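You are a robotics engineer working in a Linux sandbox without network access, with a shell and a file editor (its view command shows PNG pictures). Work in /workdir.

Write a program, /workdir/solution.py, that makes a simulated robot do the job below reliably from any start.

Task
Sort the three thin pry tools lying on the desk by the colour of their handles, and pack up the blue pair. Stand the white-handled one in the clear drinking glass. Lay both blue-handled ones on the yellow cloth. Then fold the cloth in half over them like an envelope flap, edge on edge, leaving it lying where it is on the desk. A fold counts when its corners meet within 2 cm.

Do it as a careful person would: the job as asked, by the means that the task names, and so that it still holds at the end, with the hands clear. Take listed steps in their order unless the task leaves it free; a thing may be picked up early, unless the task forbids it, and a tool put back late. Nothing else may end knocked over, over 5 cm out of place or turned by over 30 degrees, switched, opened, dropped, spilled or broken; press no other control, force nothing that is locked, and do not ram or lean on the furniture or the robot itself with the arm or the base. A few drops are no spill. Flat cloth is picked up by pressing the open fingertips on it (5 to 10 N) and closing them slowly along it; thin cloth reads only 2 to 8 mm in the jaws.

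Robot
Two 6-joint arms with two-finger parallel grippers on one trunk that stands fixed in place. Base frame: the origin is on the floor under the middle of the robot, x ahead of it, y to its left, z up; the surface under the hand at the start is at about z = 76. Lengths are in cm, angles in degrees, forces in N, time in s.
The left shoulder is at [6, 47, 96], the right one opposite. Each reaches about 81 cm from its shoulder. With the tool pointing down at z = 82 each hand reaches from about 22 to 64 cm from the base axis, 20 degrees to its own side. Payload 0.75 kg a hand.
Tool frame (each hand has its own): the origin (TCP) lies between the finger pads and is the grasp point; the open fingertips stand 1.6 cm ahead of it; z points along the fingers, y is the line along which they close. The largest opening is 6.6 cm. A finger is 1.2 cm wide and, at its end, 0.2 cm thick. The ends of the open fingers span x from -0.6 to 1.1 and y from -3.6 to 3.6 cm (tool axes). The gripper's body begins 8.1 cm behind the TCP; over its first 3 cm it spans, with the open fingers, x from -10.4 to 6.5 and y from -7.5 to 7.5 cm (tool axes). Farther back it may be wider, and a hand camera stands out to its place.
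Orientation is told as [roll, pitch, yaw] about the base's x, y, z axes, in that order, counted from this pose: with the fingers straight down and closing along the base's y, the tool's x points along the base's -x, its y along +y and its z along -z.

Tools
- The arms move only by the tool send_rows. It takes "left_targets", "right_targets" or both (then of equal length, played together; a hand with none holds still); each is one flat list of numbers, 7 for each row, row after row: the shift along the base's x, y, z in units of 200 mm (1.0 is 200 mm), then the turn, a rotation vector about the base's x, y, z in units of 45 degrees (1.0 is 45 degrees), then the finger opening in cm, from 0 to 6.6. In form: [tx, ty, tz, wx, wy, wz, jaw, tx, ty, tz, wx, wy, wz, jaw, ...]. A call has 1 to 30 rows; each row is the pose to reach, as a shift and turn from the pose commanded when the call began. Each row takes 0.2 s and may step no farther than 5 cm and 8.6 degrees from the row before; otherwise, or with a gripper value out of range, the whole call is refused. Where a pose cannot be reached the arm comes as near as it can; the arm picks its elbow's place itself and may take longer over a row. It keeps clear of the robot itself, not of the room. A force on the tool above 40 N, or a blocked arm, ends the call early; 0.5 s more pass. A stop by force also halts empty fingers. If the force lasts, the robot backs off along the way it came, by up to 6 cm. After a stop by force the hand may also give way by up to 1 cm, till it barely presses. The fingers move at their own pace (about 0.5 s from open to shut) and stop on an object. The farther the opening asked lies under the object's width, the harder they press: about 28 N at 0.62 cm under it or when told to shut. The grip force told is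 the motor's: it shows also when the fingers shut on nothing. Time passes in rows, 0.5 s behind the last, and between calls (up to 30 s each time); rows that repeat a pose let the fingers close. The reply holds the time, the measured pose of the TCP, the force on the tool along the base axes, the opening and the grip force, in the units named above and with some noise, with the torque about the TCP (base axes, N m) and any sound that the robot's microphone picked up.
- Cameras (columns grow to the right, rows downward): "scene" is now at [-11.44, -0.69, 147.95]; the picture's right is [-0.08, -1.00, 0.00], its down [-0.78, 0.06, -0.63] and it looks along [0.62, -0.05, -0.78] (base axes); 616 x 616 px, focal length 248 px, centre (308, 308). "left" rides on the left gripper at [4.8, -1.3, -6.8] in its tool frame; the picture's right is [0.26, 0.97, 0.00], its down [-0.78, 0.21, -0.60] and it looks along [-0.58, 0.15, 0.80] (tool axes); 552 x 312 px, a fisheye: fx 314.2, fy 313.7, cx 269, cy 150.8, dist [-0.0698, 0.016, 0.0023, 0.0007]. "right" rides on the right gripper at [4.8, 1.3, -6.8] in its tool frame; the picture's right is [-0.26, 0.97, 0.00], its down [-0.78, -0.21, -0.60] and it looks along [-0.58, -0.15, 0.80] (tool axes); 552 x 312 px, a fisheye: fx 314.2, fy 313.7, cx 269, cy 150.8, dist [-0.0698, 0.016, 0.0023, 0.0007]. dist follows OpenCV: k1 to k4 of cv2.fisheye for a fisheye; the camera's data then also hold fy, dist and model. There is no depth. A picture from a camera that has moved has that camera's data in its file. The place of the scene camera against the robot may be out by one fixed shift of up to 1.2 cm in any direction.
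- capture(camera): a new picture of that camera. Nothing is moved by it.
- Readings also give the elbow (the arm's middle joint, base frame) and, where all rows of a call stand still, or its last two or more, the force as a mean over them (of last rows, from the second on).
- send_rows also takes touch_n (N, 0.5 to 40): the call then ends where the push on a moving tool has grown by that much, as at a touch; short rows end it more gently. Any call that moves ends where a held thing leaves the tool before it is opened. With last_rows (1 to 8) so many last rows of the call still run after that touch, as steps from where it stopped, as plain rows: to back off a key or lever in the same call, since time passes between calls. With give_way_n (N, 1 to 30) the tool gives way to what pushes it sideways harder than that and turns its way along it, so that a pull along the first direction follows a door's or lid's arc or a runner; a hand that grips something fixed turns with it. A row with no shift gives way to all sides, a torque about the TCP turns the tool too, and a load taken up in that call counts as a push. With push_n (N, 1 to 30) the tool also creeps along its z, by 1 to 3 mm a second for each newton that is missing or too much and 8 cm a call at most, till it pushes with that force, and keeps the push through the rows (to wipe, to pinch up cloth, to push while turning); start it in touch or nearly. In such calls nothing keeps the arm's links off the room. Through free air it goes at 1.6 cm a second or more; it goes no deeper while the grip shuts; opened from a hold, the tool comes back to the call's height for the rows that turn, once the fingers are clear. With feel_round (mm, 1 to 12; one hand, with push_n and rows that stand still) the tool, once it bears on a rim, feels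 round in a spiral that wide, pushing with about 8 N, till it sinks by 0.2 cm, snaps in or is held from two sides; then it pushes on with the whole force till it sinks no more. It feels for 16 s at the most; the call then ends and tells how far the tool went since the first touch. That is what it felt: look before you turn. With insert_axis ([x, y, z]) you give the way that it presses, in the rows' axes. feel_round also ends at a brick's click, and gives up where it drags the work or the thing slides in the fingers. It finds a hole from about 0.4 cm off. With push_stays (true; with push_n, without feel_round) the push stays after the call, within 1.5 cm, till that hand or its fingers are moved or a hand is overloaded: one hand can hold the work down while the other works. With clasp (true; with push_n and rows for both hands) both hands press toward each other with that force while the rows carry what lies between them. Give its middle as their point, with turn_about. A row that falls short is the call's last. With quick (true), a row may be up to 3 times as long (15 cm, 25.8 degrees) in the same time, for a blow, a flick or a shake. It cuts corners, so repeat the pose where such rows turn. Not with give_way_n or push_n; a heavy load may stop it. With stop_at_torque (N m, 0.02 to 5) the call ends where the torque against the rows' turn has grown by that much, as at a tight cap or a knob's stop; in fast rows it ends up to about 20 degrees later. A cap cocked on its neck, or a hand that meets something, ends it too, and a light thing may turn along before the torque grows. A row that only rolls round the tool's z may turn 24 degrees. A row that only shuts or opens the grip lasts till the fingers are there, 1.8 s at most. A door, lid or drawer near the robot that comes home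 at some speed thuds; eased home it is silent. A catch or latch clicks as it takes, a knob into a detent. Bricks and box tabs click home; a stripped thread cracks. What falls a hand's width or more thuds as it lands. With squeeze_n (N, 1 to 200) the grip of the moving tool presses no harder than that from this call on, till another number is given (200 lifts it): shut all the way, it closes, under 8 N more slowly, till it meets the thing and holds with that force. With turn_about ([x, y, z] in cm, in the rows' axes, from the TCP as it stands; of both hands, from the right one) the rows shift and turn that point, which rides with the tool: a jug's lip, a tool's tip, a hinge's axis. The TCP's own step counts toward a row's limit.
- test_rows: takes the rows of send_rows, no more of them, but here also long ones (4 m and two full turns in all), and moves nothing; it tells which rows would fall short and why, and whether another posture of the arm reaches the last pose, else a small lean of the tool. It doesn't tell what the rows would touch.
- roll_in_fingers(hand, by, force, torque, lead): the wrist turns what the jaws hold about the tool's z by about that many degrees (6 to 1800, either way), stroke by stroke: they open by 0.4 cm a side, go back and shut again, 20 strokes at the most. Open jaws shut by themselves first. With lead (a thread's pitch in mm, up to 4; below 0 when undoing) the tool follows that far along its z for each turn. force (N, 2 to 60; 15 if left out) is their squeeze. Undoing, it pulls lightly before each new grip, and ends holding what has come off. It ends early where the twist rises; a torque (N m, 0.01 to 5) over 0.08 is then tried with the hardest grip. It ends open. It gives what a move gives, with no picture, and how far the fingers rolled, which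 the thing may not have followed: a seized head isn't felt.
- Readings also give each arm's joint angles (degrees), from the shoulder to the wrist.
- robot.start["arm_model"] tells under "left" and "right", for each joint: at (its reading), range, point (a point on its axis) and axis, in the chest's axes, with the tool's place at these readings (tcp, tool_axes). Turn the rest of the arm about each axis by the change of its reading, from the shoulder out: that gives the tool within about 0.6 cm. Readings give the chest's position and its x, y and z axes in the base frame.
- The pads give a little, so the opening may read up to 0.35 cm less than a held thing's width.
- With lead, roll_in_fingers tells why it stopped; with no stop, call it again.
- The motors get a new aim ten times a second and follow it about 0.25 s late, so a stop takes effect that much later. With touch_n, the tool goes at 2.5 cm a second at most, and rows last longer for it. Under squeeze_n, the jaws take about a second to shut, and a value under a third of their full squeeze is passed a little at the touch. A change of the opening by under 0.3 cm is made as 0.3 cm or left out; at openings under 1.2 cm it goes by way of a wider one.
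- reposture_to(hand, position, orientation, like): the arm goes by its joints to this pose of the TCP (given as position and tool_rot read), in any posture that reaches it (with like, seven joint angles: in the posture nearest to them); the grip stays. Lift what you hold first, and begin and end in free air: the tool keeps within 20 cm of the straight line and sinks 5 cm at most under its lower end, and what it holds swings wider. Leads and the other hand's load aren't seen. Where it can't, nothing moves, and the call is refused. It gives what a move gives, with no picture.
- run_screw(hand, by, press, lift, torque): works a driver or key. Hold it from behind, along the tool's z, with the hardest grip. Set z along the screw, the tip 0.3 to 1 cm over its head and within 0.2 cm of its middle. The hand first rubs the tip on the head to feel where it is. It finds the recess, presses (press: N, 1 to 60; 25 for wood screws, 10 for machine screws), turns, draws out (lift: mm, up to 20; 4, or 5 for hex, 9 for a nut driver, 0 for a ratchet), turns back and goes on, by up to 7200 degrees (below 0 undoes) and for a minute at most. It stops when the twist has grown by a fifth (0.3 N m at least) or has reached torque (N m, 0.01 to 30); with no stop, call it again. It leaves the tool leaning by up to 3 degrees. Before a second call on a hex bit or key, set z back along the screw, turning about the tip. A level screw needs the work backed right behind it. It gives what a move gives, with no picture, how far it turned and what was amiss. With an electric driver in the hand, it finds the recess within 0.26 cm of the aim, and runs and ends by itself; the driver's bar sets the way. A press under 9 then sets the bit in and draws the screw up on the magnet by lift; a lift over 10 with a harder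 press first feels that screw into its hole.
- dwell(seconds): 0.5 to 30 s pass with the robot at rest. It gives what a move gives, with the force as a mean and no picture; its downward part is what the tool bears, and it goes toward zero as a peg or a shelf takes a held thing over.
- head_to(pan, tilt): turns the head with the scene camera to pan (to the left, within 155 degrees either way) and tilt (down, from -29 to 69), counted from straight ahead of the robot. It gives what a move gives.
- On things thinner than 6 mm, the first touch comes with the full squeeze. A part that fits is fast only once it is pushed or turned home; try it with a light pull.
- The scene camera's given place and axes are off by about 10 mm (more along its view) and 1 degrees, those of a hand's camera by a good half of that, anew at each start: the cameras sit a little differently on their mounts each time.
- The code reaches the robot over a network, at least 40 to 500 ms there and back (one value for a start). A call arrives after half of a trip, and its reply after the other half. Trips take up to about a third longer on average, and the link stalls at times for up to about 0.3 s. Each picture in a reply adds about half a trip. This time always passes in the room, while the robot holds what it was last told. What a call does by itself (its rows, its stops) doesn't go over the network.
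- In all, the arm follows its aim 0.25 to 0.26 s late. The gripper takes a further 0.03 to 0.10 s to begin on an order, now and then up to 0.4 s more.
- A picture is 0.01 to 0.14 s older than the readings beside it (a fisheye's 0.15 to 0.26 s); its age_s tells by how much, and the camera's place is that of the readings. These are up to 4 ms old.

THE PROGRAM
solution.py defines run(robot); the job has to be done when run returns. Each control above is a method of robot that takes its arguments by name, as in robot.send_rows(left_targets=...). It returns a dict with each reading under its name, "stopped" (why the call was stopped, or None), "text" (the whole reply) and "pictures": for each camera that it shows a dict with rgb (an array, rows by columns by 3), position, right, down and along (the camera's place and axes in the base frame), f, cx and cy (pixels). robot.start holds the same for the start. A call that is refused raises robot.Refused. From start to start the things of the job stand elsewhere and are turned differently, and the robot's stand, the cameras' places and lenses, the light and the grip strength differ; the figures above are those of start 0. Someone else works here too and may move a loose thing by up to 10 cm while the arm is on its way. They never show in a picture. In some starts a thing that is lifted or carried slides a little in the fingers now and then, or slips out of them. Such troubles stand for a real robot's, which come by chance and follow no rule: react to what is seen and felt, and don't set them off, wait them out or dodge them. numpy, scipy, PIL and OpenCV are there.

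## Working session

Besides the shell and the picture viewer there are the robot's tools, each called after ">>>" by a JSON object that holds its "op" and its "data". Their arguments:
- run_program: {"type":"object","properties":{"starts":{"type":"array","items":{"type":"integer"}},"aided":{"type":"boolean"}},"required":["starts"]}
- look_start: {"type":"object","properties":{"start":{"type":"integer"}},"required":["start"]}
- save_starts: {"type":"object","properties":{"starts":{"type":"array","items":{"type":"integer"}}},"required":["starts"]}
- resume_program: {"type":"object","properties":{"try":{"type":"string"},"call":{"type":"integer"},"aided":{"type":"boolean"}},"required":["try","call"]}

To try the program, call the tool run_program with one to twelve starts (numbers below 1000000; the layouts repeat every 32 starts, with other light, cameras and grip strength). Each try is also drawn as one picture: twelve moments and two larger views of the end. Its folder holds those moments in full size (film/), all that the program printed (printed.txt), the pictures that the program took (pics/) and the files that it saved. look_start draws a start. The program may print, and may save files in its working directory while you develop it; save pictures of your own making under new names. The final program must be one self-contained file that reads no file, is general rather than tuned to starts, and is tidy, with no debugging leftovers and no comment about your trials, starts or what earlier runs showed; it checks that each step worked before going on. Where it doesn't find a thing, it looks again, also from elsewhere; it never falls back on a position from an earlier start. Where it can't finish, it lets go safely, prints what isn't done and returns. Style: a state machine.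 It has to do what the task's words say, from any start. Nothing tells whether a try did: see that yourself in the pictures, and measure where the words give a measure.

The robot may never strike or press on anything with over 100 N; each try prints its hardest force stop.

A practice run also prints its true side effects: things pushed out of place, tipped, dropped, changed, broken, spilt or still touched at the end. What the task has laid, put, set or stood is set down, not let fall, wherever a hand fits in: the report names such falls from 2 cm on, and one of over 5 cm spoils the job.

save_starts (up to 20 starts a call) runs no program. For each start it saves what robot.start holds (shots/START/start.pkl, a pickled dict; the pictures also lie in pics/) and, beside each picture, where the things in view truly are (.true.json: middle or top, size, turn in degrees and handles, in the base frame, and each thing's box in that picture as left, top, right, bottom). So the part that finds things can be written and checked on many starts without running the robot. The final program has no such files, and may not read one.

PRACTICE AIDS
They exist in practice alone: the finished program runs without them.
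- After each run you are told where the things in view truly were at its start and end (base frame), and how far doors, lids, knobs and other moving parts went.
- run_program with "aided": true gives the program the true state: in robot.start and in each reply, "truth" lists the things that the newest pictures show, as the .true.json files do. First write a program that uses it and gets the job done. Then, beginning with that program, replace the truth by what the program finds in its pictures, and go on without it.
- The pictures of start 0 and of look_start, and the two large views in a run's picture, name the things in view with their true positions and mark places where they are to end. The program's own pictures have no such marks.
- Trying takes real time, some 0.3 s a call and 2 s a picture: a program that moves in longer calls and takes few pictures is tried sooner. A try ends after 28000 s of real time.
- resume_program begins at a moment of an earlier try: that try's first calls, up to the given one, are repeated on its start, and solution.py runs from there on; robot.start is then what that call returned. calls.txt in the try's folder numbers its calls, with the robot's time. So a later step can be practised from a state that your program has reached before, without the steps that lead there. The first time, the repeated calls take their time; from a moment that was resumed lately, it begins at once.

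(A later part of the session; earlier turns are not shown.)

View /workdir/dev/m0.png

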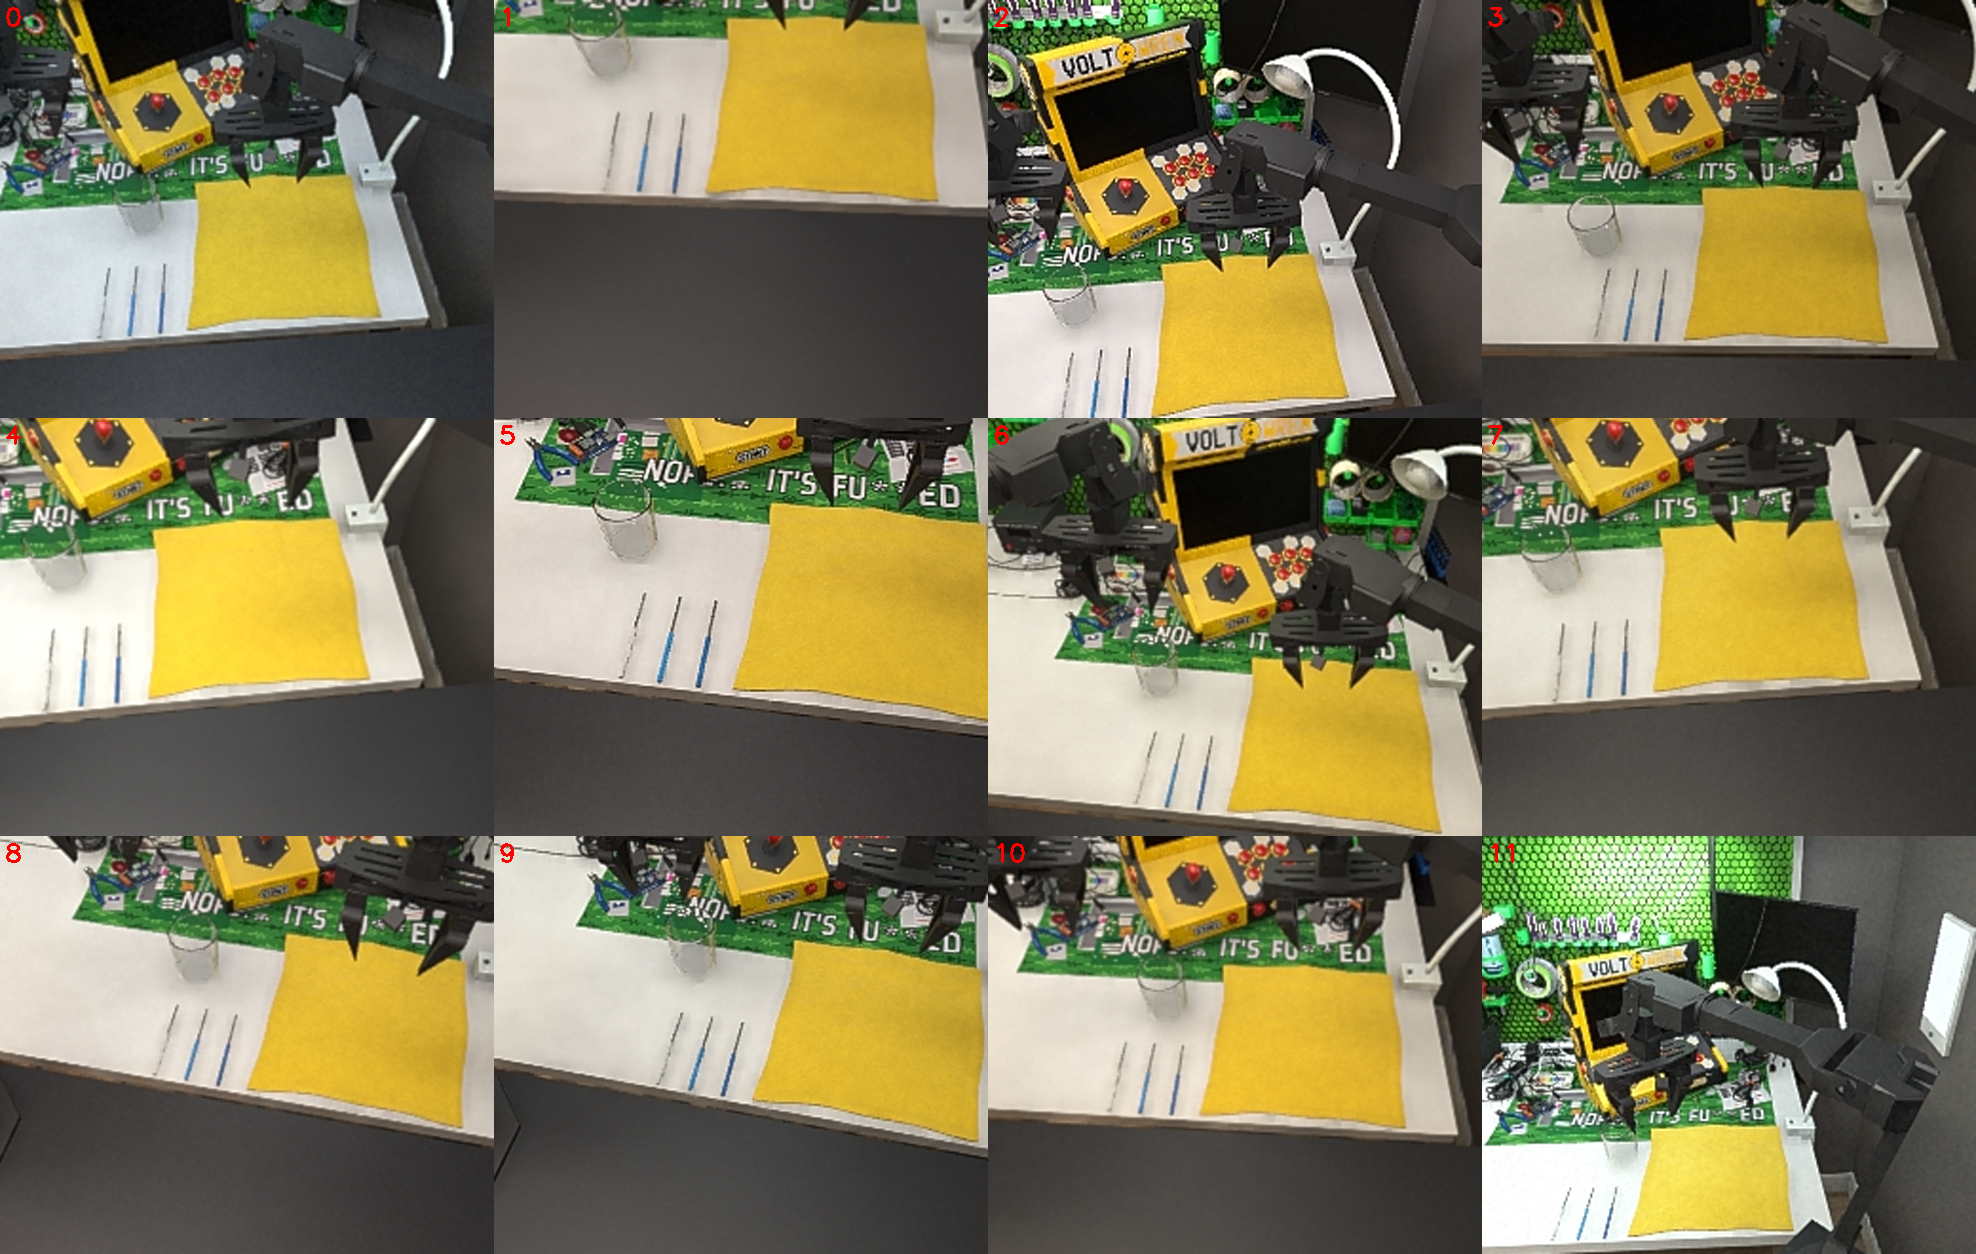

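>>> {"op": "look_start", "data": {"start": 11}}

```text
time_s: 0.0
left_position: [28.84, -2.32, 95.52]
left_tool_rot: [0.8, 0.4, -0.1]
left_ft_force: [0.4, -0.5, 0.2]
left_wrist_torque: [0.02, 0.02, 0.04]
left_finger_gap: 6.6
left_finger_force: 0.1
left_joint angles: [65.2, 42.6, 0.0, 44.7, 0.0, 93.6, 65.0]
left_elbow: [16.38, 24.62, 114.1]
right_position: [35.64, -41.34, 108.82]
right_tool_rot: [-0.2, 0.4, 0.1]
right_ft_force: [0.1, 0.0, -0.8]
right_wrist_torque: [0.02, 0.04, 0.0]
right_finger_gap: 6.6
right_finger_force: 0.0
right_joint angles: [10.9, -10.4, 0.0, 96.2, -0.1, 94.7, 10.8]
right_elbow: [6.4, -46.9, 126.59]
chest position: [-0.0, 0.01, 95.99]
chest axes: [[1.0, 0.0, 0.0], [0.0, 1.0, 0.0], [0.0, 0.0, 1.0]]
head pan, tilt: [-47.7, 30.5]
pictures: runs/003_start11/pics/000_scene.png, runs/003_start11/pics/000_right.png, runs/003_start11/pics/000_left.png
```

```bash
cd /workdir && python3 -c "
import cv2, numpy as np
a=[cv2.imread(f'shots/{i}/pics/000_scene.png') for i in (11,18,25)]
b=[np.vstack([cv2.resize(cv2.imread(f'shots/{i}/pics/000_{c}.png'),(616,348)) for c in ('left','right')]) for i in (11,18,25)]
cv2.imwrite('dev/a.png',np.vstack([np.hstack(a),np.hstack(b)]))
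import pickle
for i in (11,18,25):
    print(pickle.load(open(f'shots/{i}/start.pkl','rb'))['text'])
    print(open(f'shots/{i}/pics/000_scene.true.json').read())
"
```

```text
time_s: 0.0
left_position: [28.84, -2.32, 95.52]
left_tool_rot: [0.8, 0.4, -0.1]
left_ft_force: [0.4, -0.5, 0.2]
left_wrist_torque: [0.02, 0.02, 0.04]
left_finger_gap: 6.6
left_finger_force: 0.1
left_joint angles: [65.2, 42.6, 0.0, 44.7, 0.0, 93.6, 65.0]
left_elbow: [16.38, 24.62, 114.1]
right_position: [35.64, -41.34, 108.82]
right_tool_rot: [-0.2, 0.4, 0.1]
right_ft_force: [0.1, 0.0, -0.8]
right_wrist_torque: [0.02, 0.04, 0.0]
right_finger_gap: 6.6
right_finger_force: 0.0
right_joint angles: [10.9, -10.4, 0.0, 96.2, -0.1, 94.7, 10.8]
right_elbow: [6.4, -46.9, 126.59]
chest position: [-0.0, 0.01, 95.99]
chest axes: [[1.0, 0.0, 0.0], [0.0, 1.0, 0.0], [0.0, 0.0, 1.0]]
head pan, tilt: [-47.7, 30.5]
{"time_s": 0.0, "things": [{"name": "pry tool", "centre": [59.6, -32.7, 76.4], "size": [0.7, 0.7, 13.5], "yaw": -135.0, "tilt": 90, "foot_top_z": [76.0, 76.7], "box": [206, 375, 217, 403]}, {"name": "beaker", "top": [64.8, -51.4, 77.2], "size": [4.9, 4.9], "yaw": 140.0}, {"name": "pry tool", "centre": [56.0, -36.2, 76.4], "size": [0.7, 0.7, 13.5], "yaw": -135.0, "tilt": 90, "foot_top_z": [76.0, 76.7], "box": [220, 375, 229, 403]}, {"name": "microfibre cloth", "centre": [44.5, -61.9, 76.3], "corners": [[44.1, -84.4, 76.5], [67.0, -61.7, 76.7], [44.8, -38.3, 76.3], [21.8, -61.0, 76.4]], "top_z": 76.8, "own_corners": [[44.8, -38.3, 76.3], [21.8, -61.0, 76.4], [44.1, -84.4, 76.5], [67.0, -61.7, 76.7]], "lies_open": 1.0, "box": [246, 342, 334, 401]}, {"name": "pry tool", "centre": [52.5, -39.8, 76.4], "size": [0.7, 0.7, 13.5], "yaw": -135.0, "tilt": 90, "foot_top_z": [76.0, 76.7], "box": [233, 374, 242, 402]},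 {"name": "right desk area", "top": [44.5, -61.8, 76.0], "size": [35.0, 34.2], "yaw": -135.0}, {"name": "rinsing glass", "centre": [64.8, -51.4, 80.6], "size": [8.0, 7.8, 9.2], "yaw": 140.0, "tilt": 0, "foot_top_z": [76.0, 85.2], "box": [232, 337, 252, 364]}]}
time_s: 0.0
left_position: [28.6, -4.57, 95.54]
left_tool_rot: [0.9, 0.3, -0.1]
left_ft_force: [0.6, -1.8, 0.9]
left_wrist_torque: [0.03, 0.01, 0.0]
left_finger_gap: 6.6
left_finger_force: 0.0
left_joint angles: [66.3, 51.1, 0.0, 28.7, 0.0, 101.1, 66.2]
left_elbow: [16.9, 22.21, 110.2]
right_position: [30.42, -41.4, 98.69]
right_tool_rot: [-0.1, 0.4, 0.1]
right_ft_force: [0.1, 0.0, 0.0]
right_wrist_torque: [-0.04, -0.04, 0.0]
right_finger_gap: 6.6
right_finger_force: 0.1
right_joint angles: [12.8, -18.4, 0.0, 123.2, 0.0, 75.6, 12.7]
right_elbow: [2.29, -47.82, 126.31]
chest position: [-0.0, 0.0, 96.0]
chest axes: [[1.0, 0.0002, 0.0], [-0.0002, 1.0, 0.0], [0.0, 0.0, 1.0]]
head pan, tilt: [-45.2, 44.6]
{"time_s": 0.0, "things": [{"name": "pry tool", "centre": [59.6, -32.7, 76.4], "size": [0.7, 0.7, 13.5], "yaw": -135.0, "tilt": 90, "foot_top_z": [76.0, 76.7], "box": [217, 305, 226, 330]}, {"name": "beaker", "top": [64.9, -49.8, 77.2], "size": [4.9, 4.9], "yaw": 30.0}, {"name": "pry tool", "centre": [56.0, -36.2, 76.4], "size": [0.7, 0.7, 13.5], "yaw": -135.0, "tilt": 90, "foot_top_z": [76.0, 76.7], "box": [230, 305, 238, 329]}, {"name": "microfibre cloth", "centre": [44.5, -61.9, 76.3], "corners": [[44.1, -84.4, 76.5], [67.0, -61.7, 76.7], [44.8, -38.2, 76.3], [21.8, -61.0, 76.4]], "top_z": 76.8, "own_corners": [[44.8, -38.2, 76.3], [21.8, -61.0, 76.4], [44.1, -84.4, 76.5], [67.0, -61.7, 76.7]], "lies_open": 1.0, "box": [255, 276, 337, 328]}, {"name": "pry tool", "centre": [52.5, -39.8, 76.4], "size": [0.7, 0.7, 13.5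], "yaw": -135.0, "tilt": 90, "foot_top_z": [76.0, 76.7], "box": [243, 305, 250, 329]}, {"name": "right desk area", "top": [44.6, -61.8, 76.0], "size": [35.0, 34.2], "yaw": -135.0}, {"name": "rinsing glass", "centre": [64.9, -49.8, 80.6], "size": [8.0, 7.8, 9.2], "yaw": 30.0, "tilt": 0, "foot_top_z": [76.0, 85.2], "box": [236, 271, 256, 297]}]}
time_s: 0.0
left_position: [31.41, 16.44, 107.68]
left_tool_rot: [0.5, 0.4, -0.1]
left_ft_force: [-0.2, 0.4, -0.1]
left_wrist_torque: [0.01, -0.03, 0.01]
left_finger_gap: 6.6
left_finger_force: 0.2
left_joint angles: [50.3, 8.0, 0.0, 76.6, 0.0, 96.0, 50.1]
left_elbow: [12.5, 39.2, 124.9]
right_position: [34.26, -8.94, 102.71]
right_tool_rot: [-0.5, 0.4, 0.1]
right_ft_force: [-0.5, 1.2, 0.8]
right_wrist_torque: [-0.04, 0.0, -0.02]
right_finger_gap: 6.6
right_finger_force: 0.1
right_joint angles: [53.4, 24.1, 0.0, 62.6, 0.1, 94.0, 53.2]
right_elbow: [16.6, -32.79, 120.9]
chest position: [0.0, 0.01, 96.0]
chest axes: [[1.0, -0.0002, 0.0], [0.0002, 1.0, 0.0], [0.0, 0.0, 1.0]]
head pan, tilt: [-9.6, 55.1]
{"time_s": 0.0, "things": [{"name": "pry tool", "centre": [30.3, 19.0, 76.4], "size": [0.7, 0.7, 13.5], "yaw": -90.0, "tilt": 90, "foot_top_z": [76.0, 76.7], "box": [199, 321, 203, 368]}, {"name": "beaker", "top": [45.1, 19.9, 77.2], "size": [4.9, 4.9], "yaw": 154.0}, {"name": "pry tool", "centre": [30.3, 14.0, 76.4], "size": [0.7, 0.7, 13.5], "yaw": -90.0, "tilt": 90, "foot_top_z": [76.0, 76.7], "box": [220, 318, 224, 365]}, {"name": "microfibre cloth", "centre": [40.3, -12.3, 76.3], "corners": [[55.8, -28.5, 76.5], [56.0, 3.7, 76.7], [23.8, 4.7, 76.3], [23.5, -27.7, 76.4]], "top_z": 76.8, "own_corners": [[23.8, 4.7, 76.3], [23.5, -27.7, 76.4], [55.8, -28.5, 76.5], [56.0, 3.7, 76.7]], "lies_open": 1.0, "box": [255, 249, 388, 358]}, {"name":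 "pry tool", "centre": [30.3, 9.0, 76.4], "size": [0.7, 0.7, 13.5], "yaw": -90.0, "tilt": 90, "foot_top_z": [76.0, 76.7], "box": [240, 315, 244, 362]}, {"name": "right desk area", "top": [40.2, -12.2, 76.0], "size": [35.0, 34.2], "yaw": -90.0}, {"name": "rinsing glass", "centre": [45.1, 19.9, 80.6], "size": [8.0, 7.8, 9.2], "yaw": 154.0, "tilt": 0, "foot_top_z": [76.0, 85.2], "box": [174, 265, 213, 308]}, {"name": "start button", "centre": [64.6, 2.4, 81.1], "handles": [[64.3, 2.2, 81.1]], "moves": "slides", "axis": [0.87, 0.5, 0.0], "now": -0.0, "shut_open": [0.0, 0.3]}, {"name": "joystick", "centre": [66.9, 9.8, 89.3], "handles": [[66.6, 9.6, 90.0]], "moves": "turns", "axis": [-0.5, 0.87, 0.0], "pivot": [68.6, 10.8, 84.9], "now": -0.0, "shut_open": [0.0, -12.0], "box": [221, 199, 230, 213]}, {"name": "select button", "centre": [67.5, -2.6, 81.1], "handles": [[67.2, -2.7, 81.1]], "moves": "slides", "axis": [0.87, 0.5, 0.0], "now": -0.0, "shut_open": [0.0, 0.3]}, {"name": "coin button", "centre": [67.9, 22.0, 87.5], "handles": [[67.7, 22.3, 87.5]], "moves": "slides", "axis": [0.5, -0.87, 0.0], "now": -0.0, "shut_open": [0.0, 0.3]}, {"name": "b button", "centre": [72.7, -1.1, 85.8], "handles": [[72.6, -1.2, 86.1]], "moves": "slides", "axis": [0.35, 0.2, -0.91], "now": -0.0, "shut_open": [0.0, 0.3], "box": [259, 196, 266, 203]}, {"name": "arcade control panel", "centre": [72.1, 3.9, 85.3], "moves": "turns", "axis": [0.5, -0.87, 0.0], "pivot": [66.6, -0.1, 82.1], "now": -0.0, "shut_open": [0.0, 75.0], "box": [197, 165, 299, 246]}, {"name": "a button", "centre": [74.9, -4.2, 86.0], "handles": [[74.8, -4.3, 86.3]], "moves": "slides", "axis": [0.35, 0.2, -0.91], "now": -0.0, "shut_open": [0.0, 0.3]}]}
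```

View /workdir/dev/a.png

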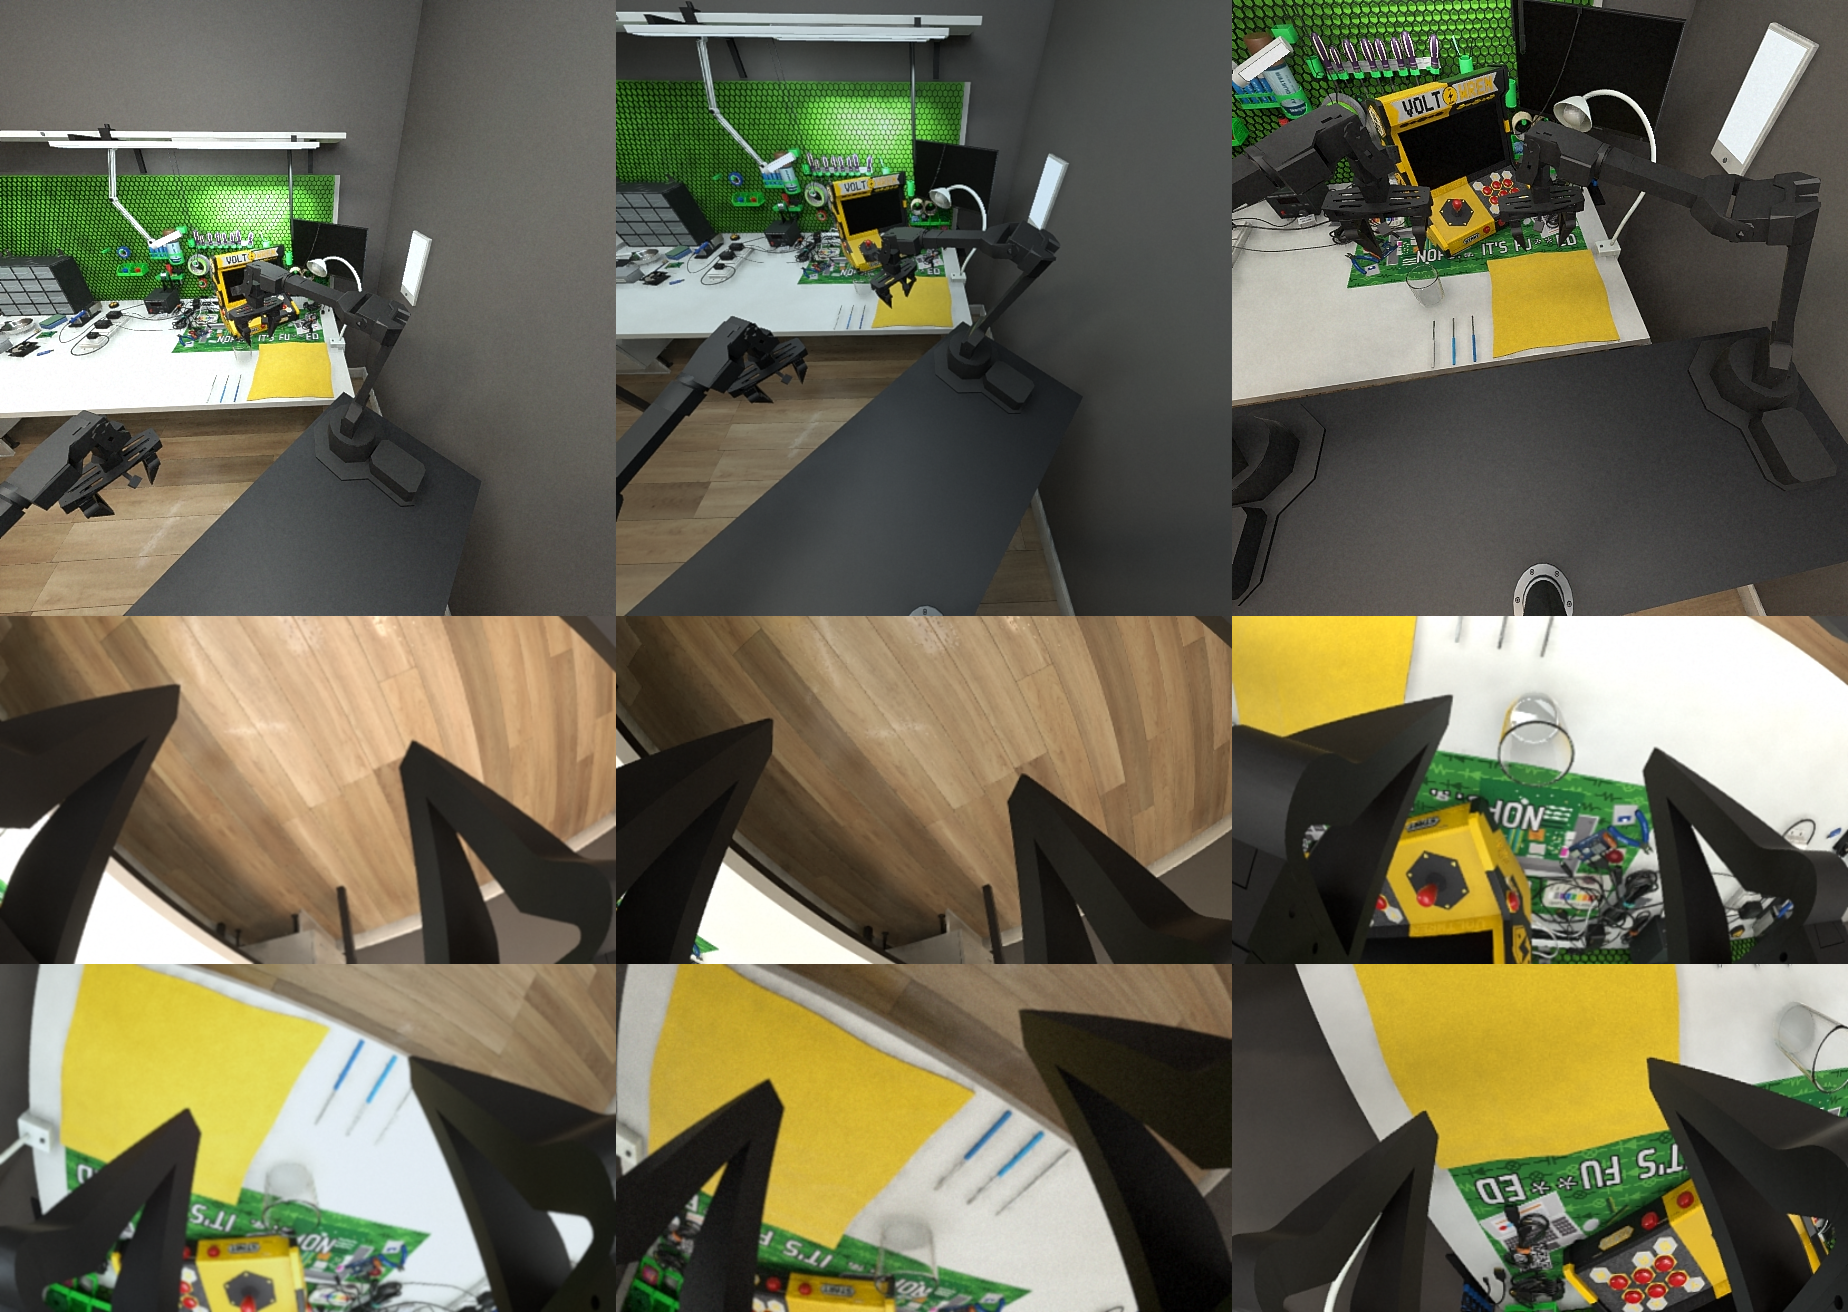

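```bash
cd /workdir && cat > dev/lib0.py <<'E'
import time, pickle, json
import numpy as np, cv2
from scipy.spatial.transform import Rotation as Rot
np.set_printoptions(precision=2, suppress=True, linewidth=200)
R0=np.diag([-1.,1,-1])
def rpy(r,p,y): return Rot.from_euler('xyz',[r,p,y],degrees=True).as_matrix()@R0
def rv(v): return Rot.from_rotvec(np.radians(v)).as_matrix()
class B:
    def __init__(s,robot):
        s.r=robot; s.last=robot.start; s.jaw={'left':6.6,'right':6.6}; s.n=0; s.log=[]
    def pos(s,h): return np.array(s.last[h+'_position'],float)
    def rot(s,h): return rpy(*s.last[h+'_tool_rot'])
    def show(s,h,tag=''):
        l=s.last
        for k in ([h] if isinstance(h,str) else h):
            print(f"{tag:10s} t={l['time_s']:.1f} {k} p={l[k+'_position']} r={l[k+'_tool_rot']} F={l[k+'_ft_force']} gap={l[k+'_finger_gap']} ff={l[k+'_finger_force']} stop={l['stopped']}")
    def send(s,**kw):
        t=time.time(); s.last=s.r.send_rows(**kw); s.dt=time.time()-t; return s.last
    def shift(s,moves,speed=3.0,turn=7.0,hold=0,n=None,**kw):
        # moves: hand -> (dp, drotvec deg, jaw)
        N=n or max(max(int(np.ceil(np.linalg.norm(m[0])/speed)),int(np.ceil(np.linalg.norm(m[1])/turn)),1) for m in moves.values())
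        done=0
        while done<N:
            k=min(N-done,30-hold)
            a={}
            for h,(dp,dr,j) in moves.items():
                if j is None: j=s.jaw[h]
                s.jaw[h]=j
                rows=[np.r_[np.array(dp)*(i+1)/N/20,np.array(dr)*(i+1)/N/45,j] for i in range(k)]
                rows+=[rows[-1]]*hold
                a[h+'_targets']=[float(x) for x in np.concatenate(rows)]
            s.send(**a,**kw); done+=k
            if s.last['stopped']: break
        return s.last
    def goto(s,h,p,R=None,jaw=None,**kw):
        dr=np.zeros(3) if R is None else np.degrees(Rot.from_matrix(R@s.rot(h).T).as_rotvec())
        return s.shift({h:(np.array(p)-s.pos(h),dr,jaw)},**kw)
    def goto2(s,T,**kw):
        m={}
        for h,(p,R,j) in T.items():
            dr=np.zeros(3) if R is None else np.degrees(Rot.from_matrix(R@s.rot(h).T).as_rotvec())
            m[h]=(np.array(p)-s.pos(h),dr,j)
        return s.shift(m,**kw)
    def cap(s,c,tag):
        t=time.time(); r=s.r.capture(camera=c)
        s.last={**s.last,**r}
        pickle.dump(dict(r),open(f'cap_{s.n:02d}_{tag}_{c}.pkl','wb')); s.n+=1
        print('cap',tag,c,round(time.time()-t,2))
        return r
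E
cat > dev/e1.py <<'E'
def run(robot):
    b=B(robot)
    r=b.goto('left',[30.3,19,92],rpy(0,0,0))
    print(r.keys(), r['pictures'].keys(), b.dt); print(r['text'])
    r=b.cap('left','a'); print(r.keys(), r['pictures'].keys()); print(r['text'])
    b.goto('left',[30.3,19,92],rpy(0,0,0)); b.show('left'); print(b.dt)
    b.goto('left',[30.3,24,84],rpy(0,0,0)); b.show('left'); print(b.dt)
    b.cap('left','b')
    b.goto('left',[27,24,80],rpy(0,0,0),jaw=3.0); b.show('left')
    b.cap('left','c')
    b.shift({'left':([0,0,-4],[0,0,0],None)},speed=0.3,touch_n=4); b.show('left','touch'); print(b.last['text'],b.dt)
    b.cap('left','d')
    b.shift({'left':([0,0,0],[0,0,0],0)},n=4); b.show('left','shut'); print(b.last['text'])
    b.cap('left','e')
    b.shift({'left':([0,0,8],[0,0,0],0)}); b.show('left','lift'); print(b.last['text'])
    b.cap('left','f')
    b.cap('scene','f')
    b.goto('right',[27,-18,84],rpy(0,0,0),jaw=3.0); b.show('right')
    b.cap('right','g')
    b.shift({'right':([0,0,-9],[0,0,0],None)},speed=0.5,touch_n=4); b.show('right','touch'); print(b.last['text'],b.dt)
    b.cap('right','h')
    for j in (2.5,2,1.5,1.2,0):
        b.shift({'right':([0,0,0],[0,0,0],j)},n=2,push_n=7); b.show('right','pinch')
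    print(b.last['text'],b.dt)
    b.cap('right','i')
    b.shift({'right':([2,0,8],[0,0,0],0)},speed=1); b.show('right','lift'); print(b.last['text'],b.dt)
    b.cap('right','j')
    b.cap('scene','j')
    print(b.last['truth'])
E
cat dev/lib0.py dev/e1.py > solution.py
```

```text
(no output)
```

>>> {"op": "run_program", "data": {"starts": [0], "aided": true}}

```text
start 0: the program ran to its end; ended at 23 s after 27 calls; force stops 0; side effects: spudger is still touched; picture: runs/004_start0/film.png
truly, at the start (base frame, cm): pry tool middle [30.3, 24.0, 76.4], turned -90.0 degrees; beaker top [47.5, 18.4, 77.2], turned -120.0 degrees; pry tool middle [30.3, 19.0, 76.4], turned -90.0 degrees; microfibre cloth middle [40.3, -7.3, 76.3], its own corners [[23.8, 9.7, 76.3], [23.5, -22.7, 76.4], [55.8, -23.5, 76.5], [56.0, 8.7, 76.7]], 100% lying open; pry tool middle [30.3, 14.0, 76.4], turned -90.0 degrees; right desk area top [40.2, -7.2, 76.0], turned -90.0 degrees; rinsing glass middle [47.5, 18.4, 80.6], turned -120.0 degrees; task lamp switch middle [54.6, -26.2, 78.8], slid to 0.0 (shut 0.0, open 0.7); joystick middle [66.9, 14.8, 89.3], turned to -0.0 degrees (shut 0.0, open -12.0); coin button middle [67.9, 27.0, 87.5], slid to -0.0 (shut 0.0, open 0.3); start button middle [64.6, 7.4, 81.1], slid to -0.0 (shut 0.0, open 0.3); select button middle [67.5, 2.4, 81.1], slid to -0.0 (shut 0.0, open 0.3); b button middle [72.7, 3.9, 85.8], slid to -0.0 (shut 0.0, open 0.3); arcade control panel middle [72.1, 8.9, 85.3], turned to -0.0 degrees (shut 0.0, open 75.0); screen link lead middle [78.6, 31.4, 98.8]; a button middle [74.9, 0.8, 86.0], slid to -0.0 (shut 0.0, open 0.3)
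truly, at the end (base frame, cm): pry tool middle [30.5, 24.2, 83.6], turned -95.0 degrees; beaker top [47.5, 18.4, 77.2], turned -120.0 degrees; pry tool middle [30.3, 19.0, 76.4], turned -90.0 degrees; microfibre cloth middle [40.3, -7.3, 76.3], its own corners [[23.8, 9.7, 76.3], [23.5, -22.7, 76.4], [55.8, -23.5, 76.5], [56.0, 8.7, 76.7]], 100% lying open; pry tool middle [30.3, 14.0, 76.4], turned -90.0 degrees; right desk area top [40.2, -7.2, 76.0], turned -90.0 degrees; rinsing glass middle [47.5, 18.4, 80.6], turned -120.0 degrees; coin button middle [67.9, 27.0, 87.5], slid to -0.0 (shut 0.0, open 0.3); nippers handle middle [60.3, 46.7, 76.7], turned to -0.0 degrees (shut 0.0, open 14.0); joystick middle [66.9, 14.8, 89.3], turned to -0.0 degrees (shut 0.0, open -12.0); start button middle [64.6, 7.4, 81.1], slid to -0.0 (shut 0.0, open 0.3); blue nippers middle [63.2, 45.8, 76.7], turned -129.0 degrees; circuit board middle [65.9, 39.8, 76.9], turned -38.0 degrees
truly, parts that move: task lamp switch slides from 0 (shut) to 7 (open) mm: 0 at the start, 0 to 0 on the way, 0 at the end; joystick turns from 0 (shut) to -12 (open) degrees: -0 at the start, -0 to -0 on the way, -0 at the end; coin button slides from 0 (shut) to 3 (open) mm: -0 at the start, -0 to -0 on the way, -0 at the end; start button slides from 0 (shut) to 3 (open) mm: -0 at the start, -0 to -0 on the way, -0 at the end; select button slides from 0 (shut) to 3 (open) mm: -0 at the start, -0 to -0 on the way, -0 at the end; b button slides from 0 (shut) to 3 (open) mm: -0 at the start, -0 to -0 on the way, -0 at the end; arcade control panel turns from 0 (shut) to 75 (open) degrees: -0 at the start, -0 to -0 on the way, -0 at the end; a button slides from 0 (shut) to 3 (open) mm: -0 at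 the start, -0 to -0 on the way, -0 at the end
ition: [28.48, -18.41, 87.88]
right_tool_rot: [-0.7, 0.8, -0.2]
right_ft_force: [-3.6, -1.4, -9.8]
right_wrist_torque: [0.3, -0.16, -0.09]
right_finger_gap: 0.0
right_finger_force: 22.0
right_joint angles: [51.7, 11.1, 0.0, 112.1, 0.3, 57.9, 51.7]
right_elbow: [13.2, -37.91, 124.29]
right joints allow a turn about the tool's z of: [120.0, -220.0]
chest position: [0.0, 0.0, 95.99]
chest axes: [[1.0, 0.0, 0.0], [0.0, 1.0, 0.0], [0.0, 0.0, 1.0]]
head pan, tilt: [-4.3, 51.2] 2.166680097579956
cap j right 1.17
cap j scene 0.79
[{'name': 'pry tool', 'centre': [30.5, 24.2, 83.6], 'size': [0.7, 0.7, 13.5], 'yaw': -95.0, 'tilt': 90, 'foot_top_z': [83.2, 83.9]}, {'name': 'beaker', 'top': [47.5, 18.4, 77.2], 'size': [4.9, 4.9], 'yaw': -120.0}, {'name': 'pry tool', 'centre': [30.3, 19.0, 76.4], 'size': [0.7, 0.7, 13.5], 'yaw': -90.0, 'tilt': 90, 'foot_top_z': [76.0, 76.7]}, {'name': 'microfibre cloth', 'centre': [40.3, -7.3, 76.3], 'corners': [[55.8, -23.5, 76.5], [56.0, 8.7, 76.7], [23.8, 9.7, 76.3], [23.5, -22.7, 76.4]], 'top_z': 76.8, 'own_corners': [[23.8, 9.7, 76.3], [23.5, -22.7, 76.4], [55.8, -23.5, 76.5], [56.0, 8.7, 76.7]], 'lies_open': 1.0}, {'name': 'pry tool', 'centre': [30.3, 14.0, 76.4], 'size': [0.7, 0.7, 13.5], 'yaw': -90.0, 'tilt': 90, 'foot_top_z': [76.0, 76.7]}, {'name': 'right desk area', 'top': [40.2, -7.2, 76.0], 'size': [35.0, 34.2], 'yaw': -90.0}, {'name': 'rinsing glass', 'centre': [47.5, 18.4, 80.6], 'size': [8.0, 7.8, 9.2], 'yaw': -120.0, 'tilt': 0, 'foot_top_z': [76.0, 85.2]}, {'name': 'coin button', 'centre': [67.9, 27.0, 87.5], 'handles': [[67.7, 27.3, 87.5]], 'moves': 'slides', 'axis': [0.5, -0.87, 0.0], 'now': -0.0, 'shut_open': [0.0, 0.3]}, {'name': 'nippers handle', 'centre': [60.3, 46.7, 76.7], 'moves':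 'turns', 'axis': [0.0, 0.0, 1.0], 'pivot': [64.7, 49.5, 76.7], 'now': -0.0, 'shut_open': [0.0, 14.0]}, {'name': 'joystick', 'centre': [66.9, 14.8, 89.3], 'handles': [[66.6, 14.6, 90.0]], 'moves': 'turns', 'axis': [-0.5, 0.87, 0.0], 'pivot': [68.6, 15.8, 84.9], 'now': -0.0, 'shut_open': [0.0, -12.0]}, {'name': 'start button', 'centre': [64.6, 7.4, 81.1], 'handles': [[64.3, 7.2, 81.1]], 'moves': 'slides', 'axis': [0.87, 0.5, 0.0], 'now': -0.0, 'shut_open': [0.0, 0.3]}, {'name': 'blue nippers', 'centre': [63.2, 45.8, 76.7], 'size': [12.0, 3.9, 1.3], 'yaw': -129.0, 'tilt': 0, 'foot_top_z': [76.1, 77.3]}, {'name': 'circuit board', 'centre': [65.9, 39.8, 76.9], 'size': [7.3, 1.4, 5.2], 'yaw': -38.0, 'tilt': 90, 'foot_top_z': [76.2, 77.6]}]
```

```bash
cd /workdir; ls -R runs/004_start0; cat runs/004_start0/printed.txt | cut -c1-250 | grep -v -E "^(chest|head|left_elbow|right_elbow)"; cat runs/004_start0/calls.txt | cut -c1-150
```

```text
runs/004_start0:
calls.txt
cap_00_a_left.pkl
cap_01_b_left.pkl
cap_02_c_left.pkl
cap_03_d_left.pkl
cap_04_e_left.pkl
cap_05_f_left.pkl
cap_06_f_scene.pkl
cap_07_g_right.pkl
cap_08_h_right.pkl
cap_09_i_right.pkl
cap_10_j_right.pkl
cap_11_j_scene.pkl
film
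film.png
pics
printed.txt
solution.py

runs/004_start0/film:
00_0s.png
01_5s.png
02_5s.png
03_11s.png
04_11s.png
05_11s.png
06_17s.png
07_17s.png
08_23s.png
09_23s.png
10_23s.png
11_23s.png

runs/004_start0/pics:
000_left.json
000_left.png
000_right.json
000_right.png
000_scene.json
000_scene.png
002_left.json
002_left.png
005_left.json
005_left.png
008_left.json
008_left.png
010_left.json
010_left.png
012_left.json
012_left.png
015_left.json
015_left.png
016_scene.json
016_scene.png
018_right.json
018_right.png
020_right.json
020_right.png
027_right.json
027_right.png
030_right.json
030_right.png
031_scene.json
031_scene.png
dict_keys(['stopped', 'text', 'time_s', 'left_position', 'left_tool_rot', 'left_ft_force', 'left_wrist_torque', 'left_finger_gap', 'left_finger_force', 'left_joint angles', 'left_elbow', 'right_position', 'right_tool_rot', 'right_ft_force', 'right_wr
time_s: 2.0
left_position: [30.24, 19.06, 92.77]
left_tool_rot: [-0.4, -0.7, 0.0]
left_ft_force: [1.8, -1.6, 6.2]
left_wrist_torque: [0.12, 0.2, 0.02]
left_finger_gap: 6.59
left_finger_force: 0.1
left_joint angles: [49.2, 6.6, 0.0, 107.7, -0.3, 64.9, 49.3]
right_position: [35.0, -5.68, 100.28]
right_tool_rot: [-0.7, 0.4, 0.0]
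right_ft_force: [4.2, 4.9, 1.9]
right_wrist_torque: [-0.03, 0.1, 0.04]
right_finger_gap: 6.59
right_finger_force: 0.1
right_joint angles: [55.0, 31.7, 0.0, 54.8, 0.0, 94.4, 55.0]
left joints allow a turn about the tool's z of: [220.0, -120.0]
cap a left 1.05
dict_keys(['stopped', 'text', 'taken', 'truth', 'pictures']) dict_keys(['left'])
taken
           t=3.0 left p=[30.21, 18.92, 91.97] r=[-0.2, -0.3, 0.0] F=[0.2, -2.4, 7.2] gap=6.59 ff=0.0 stop=None
0.5226340293884277
           t=4.4 left p=[30.25, 23.93, 84.1] r=[-0.2, -0.1, 0.1] F=[0.8, -2.9, 5.7] gap=6.59 ff=0.0 stop=None
0.786522626876831
cap b left 1.03
           t=5.5 left p=[27.2, 24.16, 79.95] r=[0.3, 0.3, 0.0] F=[2.4, -2.2, 6.0] gap=3.0 ff=0.1 stop=None
cap c left 1.02
touch      t=8.1 left p=[27.16, 24.13, 77.88] r=[0.2, 0.3, -0.1] F=[-3.3, 5.2, 2.3] gap=3.0 ff=0.0 stop=stopped in row 9 (left hand): the force on the tool changed by as much as was asked; the commanded pose now lies on the row's line, as far along a
time_s: 8.1
left_position: [27.16, 24.13, 77.88]
left_tool_rot: [0.2, 0.3, -0.1]
left_ft_force: [-3.3, 5.2, 2.3]
left_wrist_torque: [-0.27, -0.15, -0.06]
left_finger_gap: 3.0
left_finger_force: 0.0
left_joint angles: [47.1, 17.4, 0.0, 129.0, 0.2, 33.9, 46.8]
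right_position: [34.98, -5.69, 100.26]
right_tool_rot: [-0.8, 0.4, 0.0]
right_ft_force: [2.0, 3.0, 1.0]
right_wrist_torque: [-0.04, 0.13, 0.03]
right_finger_gap: 6.59
right_finger_force: 0.1
right_joint angles: [55.0, 31.7, 0.0, 54.8, -0.1, 94.4, 55.0]
left joints allow a turn about the tool's z of: [220.0, -130.0]
stopped in row 9 (left hand): the force on the tool changed by as much as was asked; the commanded pose now lies on the row's line, as far along as the tool got 1.2489826679229736
cap d left 0.96
shut       t=9.8 left p=[27.17, 24.11, 77.9] r=[0.2, 0.3, -0.1] F=[-3.1, 3.0, 0.9] gap=0.55 ff=27.8 stop=None
time_s: 9.8
left_position: [27.17, 24.11, 77.9]
left_tool_rot: [0.2, 0.3, -0.1]
left_ft_force: [-3.1, 3.0, 0.9]
left_mean force: [-3.95, 3.65, 0.61]
left_wrist_torque: [-0.22, -0.23, -0.01]
left_finger_gap: 0.55
left_finger_force: 27.8
left_joint angles: [47.1, 17.4, 0.0, 128.9, 0.3, 34.0, 46.8]
right_position: [34.98, -5.7, 100.26]
right_tool_rot: [-0.8, 0.4, 0.0]
right_ft_force: [1.9, 1.7, 1.0]
right_mean force: [2.03, 2.72, 1.07]
right_wrist_torque: [-0.02, 0.09, 0.01]
right_finger_gap: 6.59
right_finger_force: 0.0
right_joint angles: [55.0, 31.7, 0.0, 54.9, -0.1, 94.3, 55.0]
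left joints allow a turn about the tool's z of: [220.0, -130.0]
cap e left 0.9
lift       t=11.1 left p=[26.9, 24.53, 84.86] r=[1.4, 1.4, 0.0] F=[0.5, 2.1, -9.9] gap=0.55 ff=27.8 stop=None
time_s: 11.1
left_position: [26.9, 24.53, 84.86]
left_tool_rot: [1.4, 1.4, 0.0]
left_ft_force: [0.5, 2.1, -9.9]
left_wrist_torque: [-0.09, -0.18, -0.07]
left_finger_gap: 0.55
left_finger_force: 27.8
left_joint angles: [47.0, 6.5, 0.0, 126.1, 0.1, 49.4, 46.9]
right_position: [34.98, -5.7, 100.25]
right_tool_rot: [-0.8, 0.4, 0.0]
right_ft_force: [1.6, 2.4, 0.8]
right_wrist_torque: [0.0, 0.09, 0.02]
right_finger_gap: 6.59
right_finger_force: 0.0
right_joint angles: [55.0, 31.7, 0.0, 54.9, -0.1, 94.3, 55.0]
left joints allow a turn about the tool's z of: [220.0, -120.0]
cap f left 1.1
cap f scene 0.68
           t=13.6 right p=[26.72, -18.2, 84.2] r=[-0.2, 0.1, 0.1] F=[8.1, 12.5, -5.0] gap=3.0 ff=0.0 stop=None
cap g right 0.87
touch      t=15.0 right p=[26.78, -18.18, 83.92] r=[0.5, -0.4, 0.2] F=[-1.3, -1.6, -2.4] gap=3.0 ff=0.1 stop=stopped in row 4 (right hand): the force on the tool changed by as much as was asked; the commanded pose now lies on the row's line, as far a
time_s: 15.0
left_position: [26.97, 24.4, 85.04]
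left_tool_rot: [1.3, 1.3, 0.0]
left_ft_force: [-1.6, 2.3, -1.0]
left_wrist_torque: [-0.11, -0.16, -0.03]
left_finger_gap: 0.55
left_finger_force: 27.8
left_joint angles: [47.1, 6.4, 0.0, 125.9, 0.1, 49.6, 46.9]
right_position: [26.78, -18.18, 83.92]
right_tool_rot: [0.5, -0.4, 0.2]
right_ft_force: [-1.3, -1.6, -2.4]
right_wrist_torque: [0.27, -0.24, 0.0]
right_finger_gap: 3.0
right_finger_force: 0.1
right_joint angles: [54.2, 13.5, 0.0, 118.0, 0.0, 47.9, 54.0]
right joints allow a turn about the tool's z of: [120.0, -230.0]
stopped in row 4 (right hand): the force on the tool changed by as much as was asked; the commanded pose now lies on the row's line, as far along as the tool got 1.019744634628296
cap h right 0.88
pinch      t=16.1 right p=[26.91, -18.01, 83.92] r=[1.1, -0.9, 0.3] F=[2.0, 4.7, 6.3] gap=2.52 ff=0.1 stop=None
pinch      t=17.3 right p=[26.95, -17.95, 83.07] r=[0.9, -0.7, 0.0] F=[1.1, 3.1, 5.5] gap=2.0 ff=0.0 stop=None
pinch      t=18.4 right p=[26.96, -17.95, 82.54] r=[1.2, -0.7, 0.1] F=[2.2, 4.0, 6.9] gap=1.52 ff=0.0 stop=None
pinch      t=19.3 right p=[26.96, -17.95, 81.87] r=[1.0, -0.6, 0.2] F=[1.4, 1.0, 5.3] gap=1.18 ff=0.0 stop=None
pinch      t=20.5 right p=[27.02, -17.92, 81.51] r=[1.2, -0.6, 0.3] F=[2.8, 4.4, 6.8] gap=0.0 ff=21.7 stop=None
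time_s: 20.5
left_position: [26.97, 24.4, 85.04]
left_tool_rot: [1.3, 1.3, 0.0]
left_ft_force: [-1.0, 1.2, 0.3]
left_mean force: [-1.12, 1.01, -0.42]
left_wrist_torque: [-0.09, -0.12, 0.03]
left_finger_gap: 0.55
left_finger_force: 28.1
left_joint angles: [47.1, 6.4, 0.0, 125.8, 0.1, 49.7, 46.9]
right_position: [27.02, -17.92, 81.51]
right_tool_rot: [1.2, -0.6, 0.3]
right_ft_force: [2.8, 4.4, 6.8]
right_mean force: [1.86, 3.71, 5.9]
right_wrist_torque: [-0.33, 0.15, 0.09]
right_finger_gap: 0.0
right_finger_force: 21.7
right_joint angles: [54.0, 17.0, 0.0, 118.7, 0.4, 43.0, 53.3]
right joints allow a turn about the tool's z of: [120.0, -230.0]
cap i right 0.92
lift       t=23.1 right p=[28.48, -18.41, 87.88] r=[-0.7, 0.8, -0.2] F=[-3.6, -1.4, -9.8] gap=0.0 ff=22.0 stop=None
time_s: 23.1
left_position: [26.97, 24.4, 85.04]
left_tool_rot: [1.3, 1.3, 0.0]
left_ft_force: [-1.2, 1.4, -0.7]
left_wrist_torque: [-0.08, -0.08, -0.02]
left_finger_gap: 0.55
left_finger_force: 27.6
left_joint angles: [47.1, 6.4, 0.0, 125.8, 0.1, 49.7, 46.9]
right_position: [28.48, -18.41, 87.88]
right_tool_rot: [-0.7, 0.8, -0.2]
right_ft_force: [-3.6, -1.4, -9.8]
right_wrist_torque: [0.3, -0.16, -0.09]
right_finger_gap: 0.0
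right_finger_force: 22.0
right_joint angles: [51.7, 11.1, 0.0, 112.1, 0.3, 57.9, 51.7]
right joints allow a turn about the tool's z of: [120.0, -220.0]
cap j right 1.17
cap j scene 0.79
[{'name': 'pry tool', 'centre': [30.5, 24.2, 83.6], 'size': [0.7, 0.7, 13.5], 'yaw': -95.0, 'tilt': 90, 'foot_top_z': [83.2, 83.9]}, {'name': 'beaker', 'top': [47.5, 18.4, 77.2], 'size': [4.9, 4.9], 'yaw': -120.0}, {'name': 'pry tool', 'centre': [30.
1 2.0 s send_rows
2 2.1 s capture
3 3.0 s send_rows
4 4.4 s send_rows
5 4.5 s capture
6 5.5 s send_rows
7 5.6 s capture
8 8.1 s send_rows
9 8.2 s capture
10 9.8 s send_rows
11 9.9 s capture
12 11.1 s send_rows
13 11.2 s capture
14 11.4 s capture
15 13.6 s send_rows
16 13.7 s capture
17 15.0 s send_rows
18 15.1 s capture
19 16.1 s send_rows
20 17.3 s send_rows
21 18.4 s send_rows
22 19.3 s send_rows
23 20.5 s send_rows
24 20.6 s capture
25 23.1 s send_rows
26 23.1 s capture
27 23.3 s capture
```

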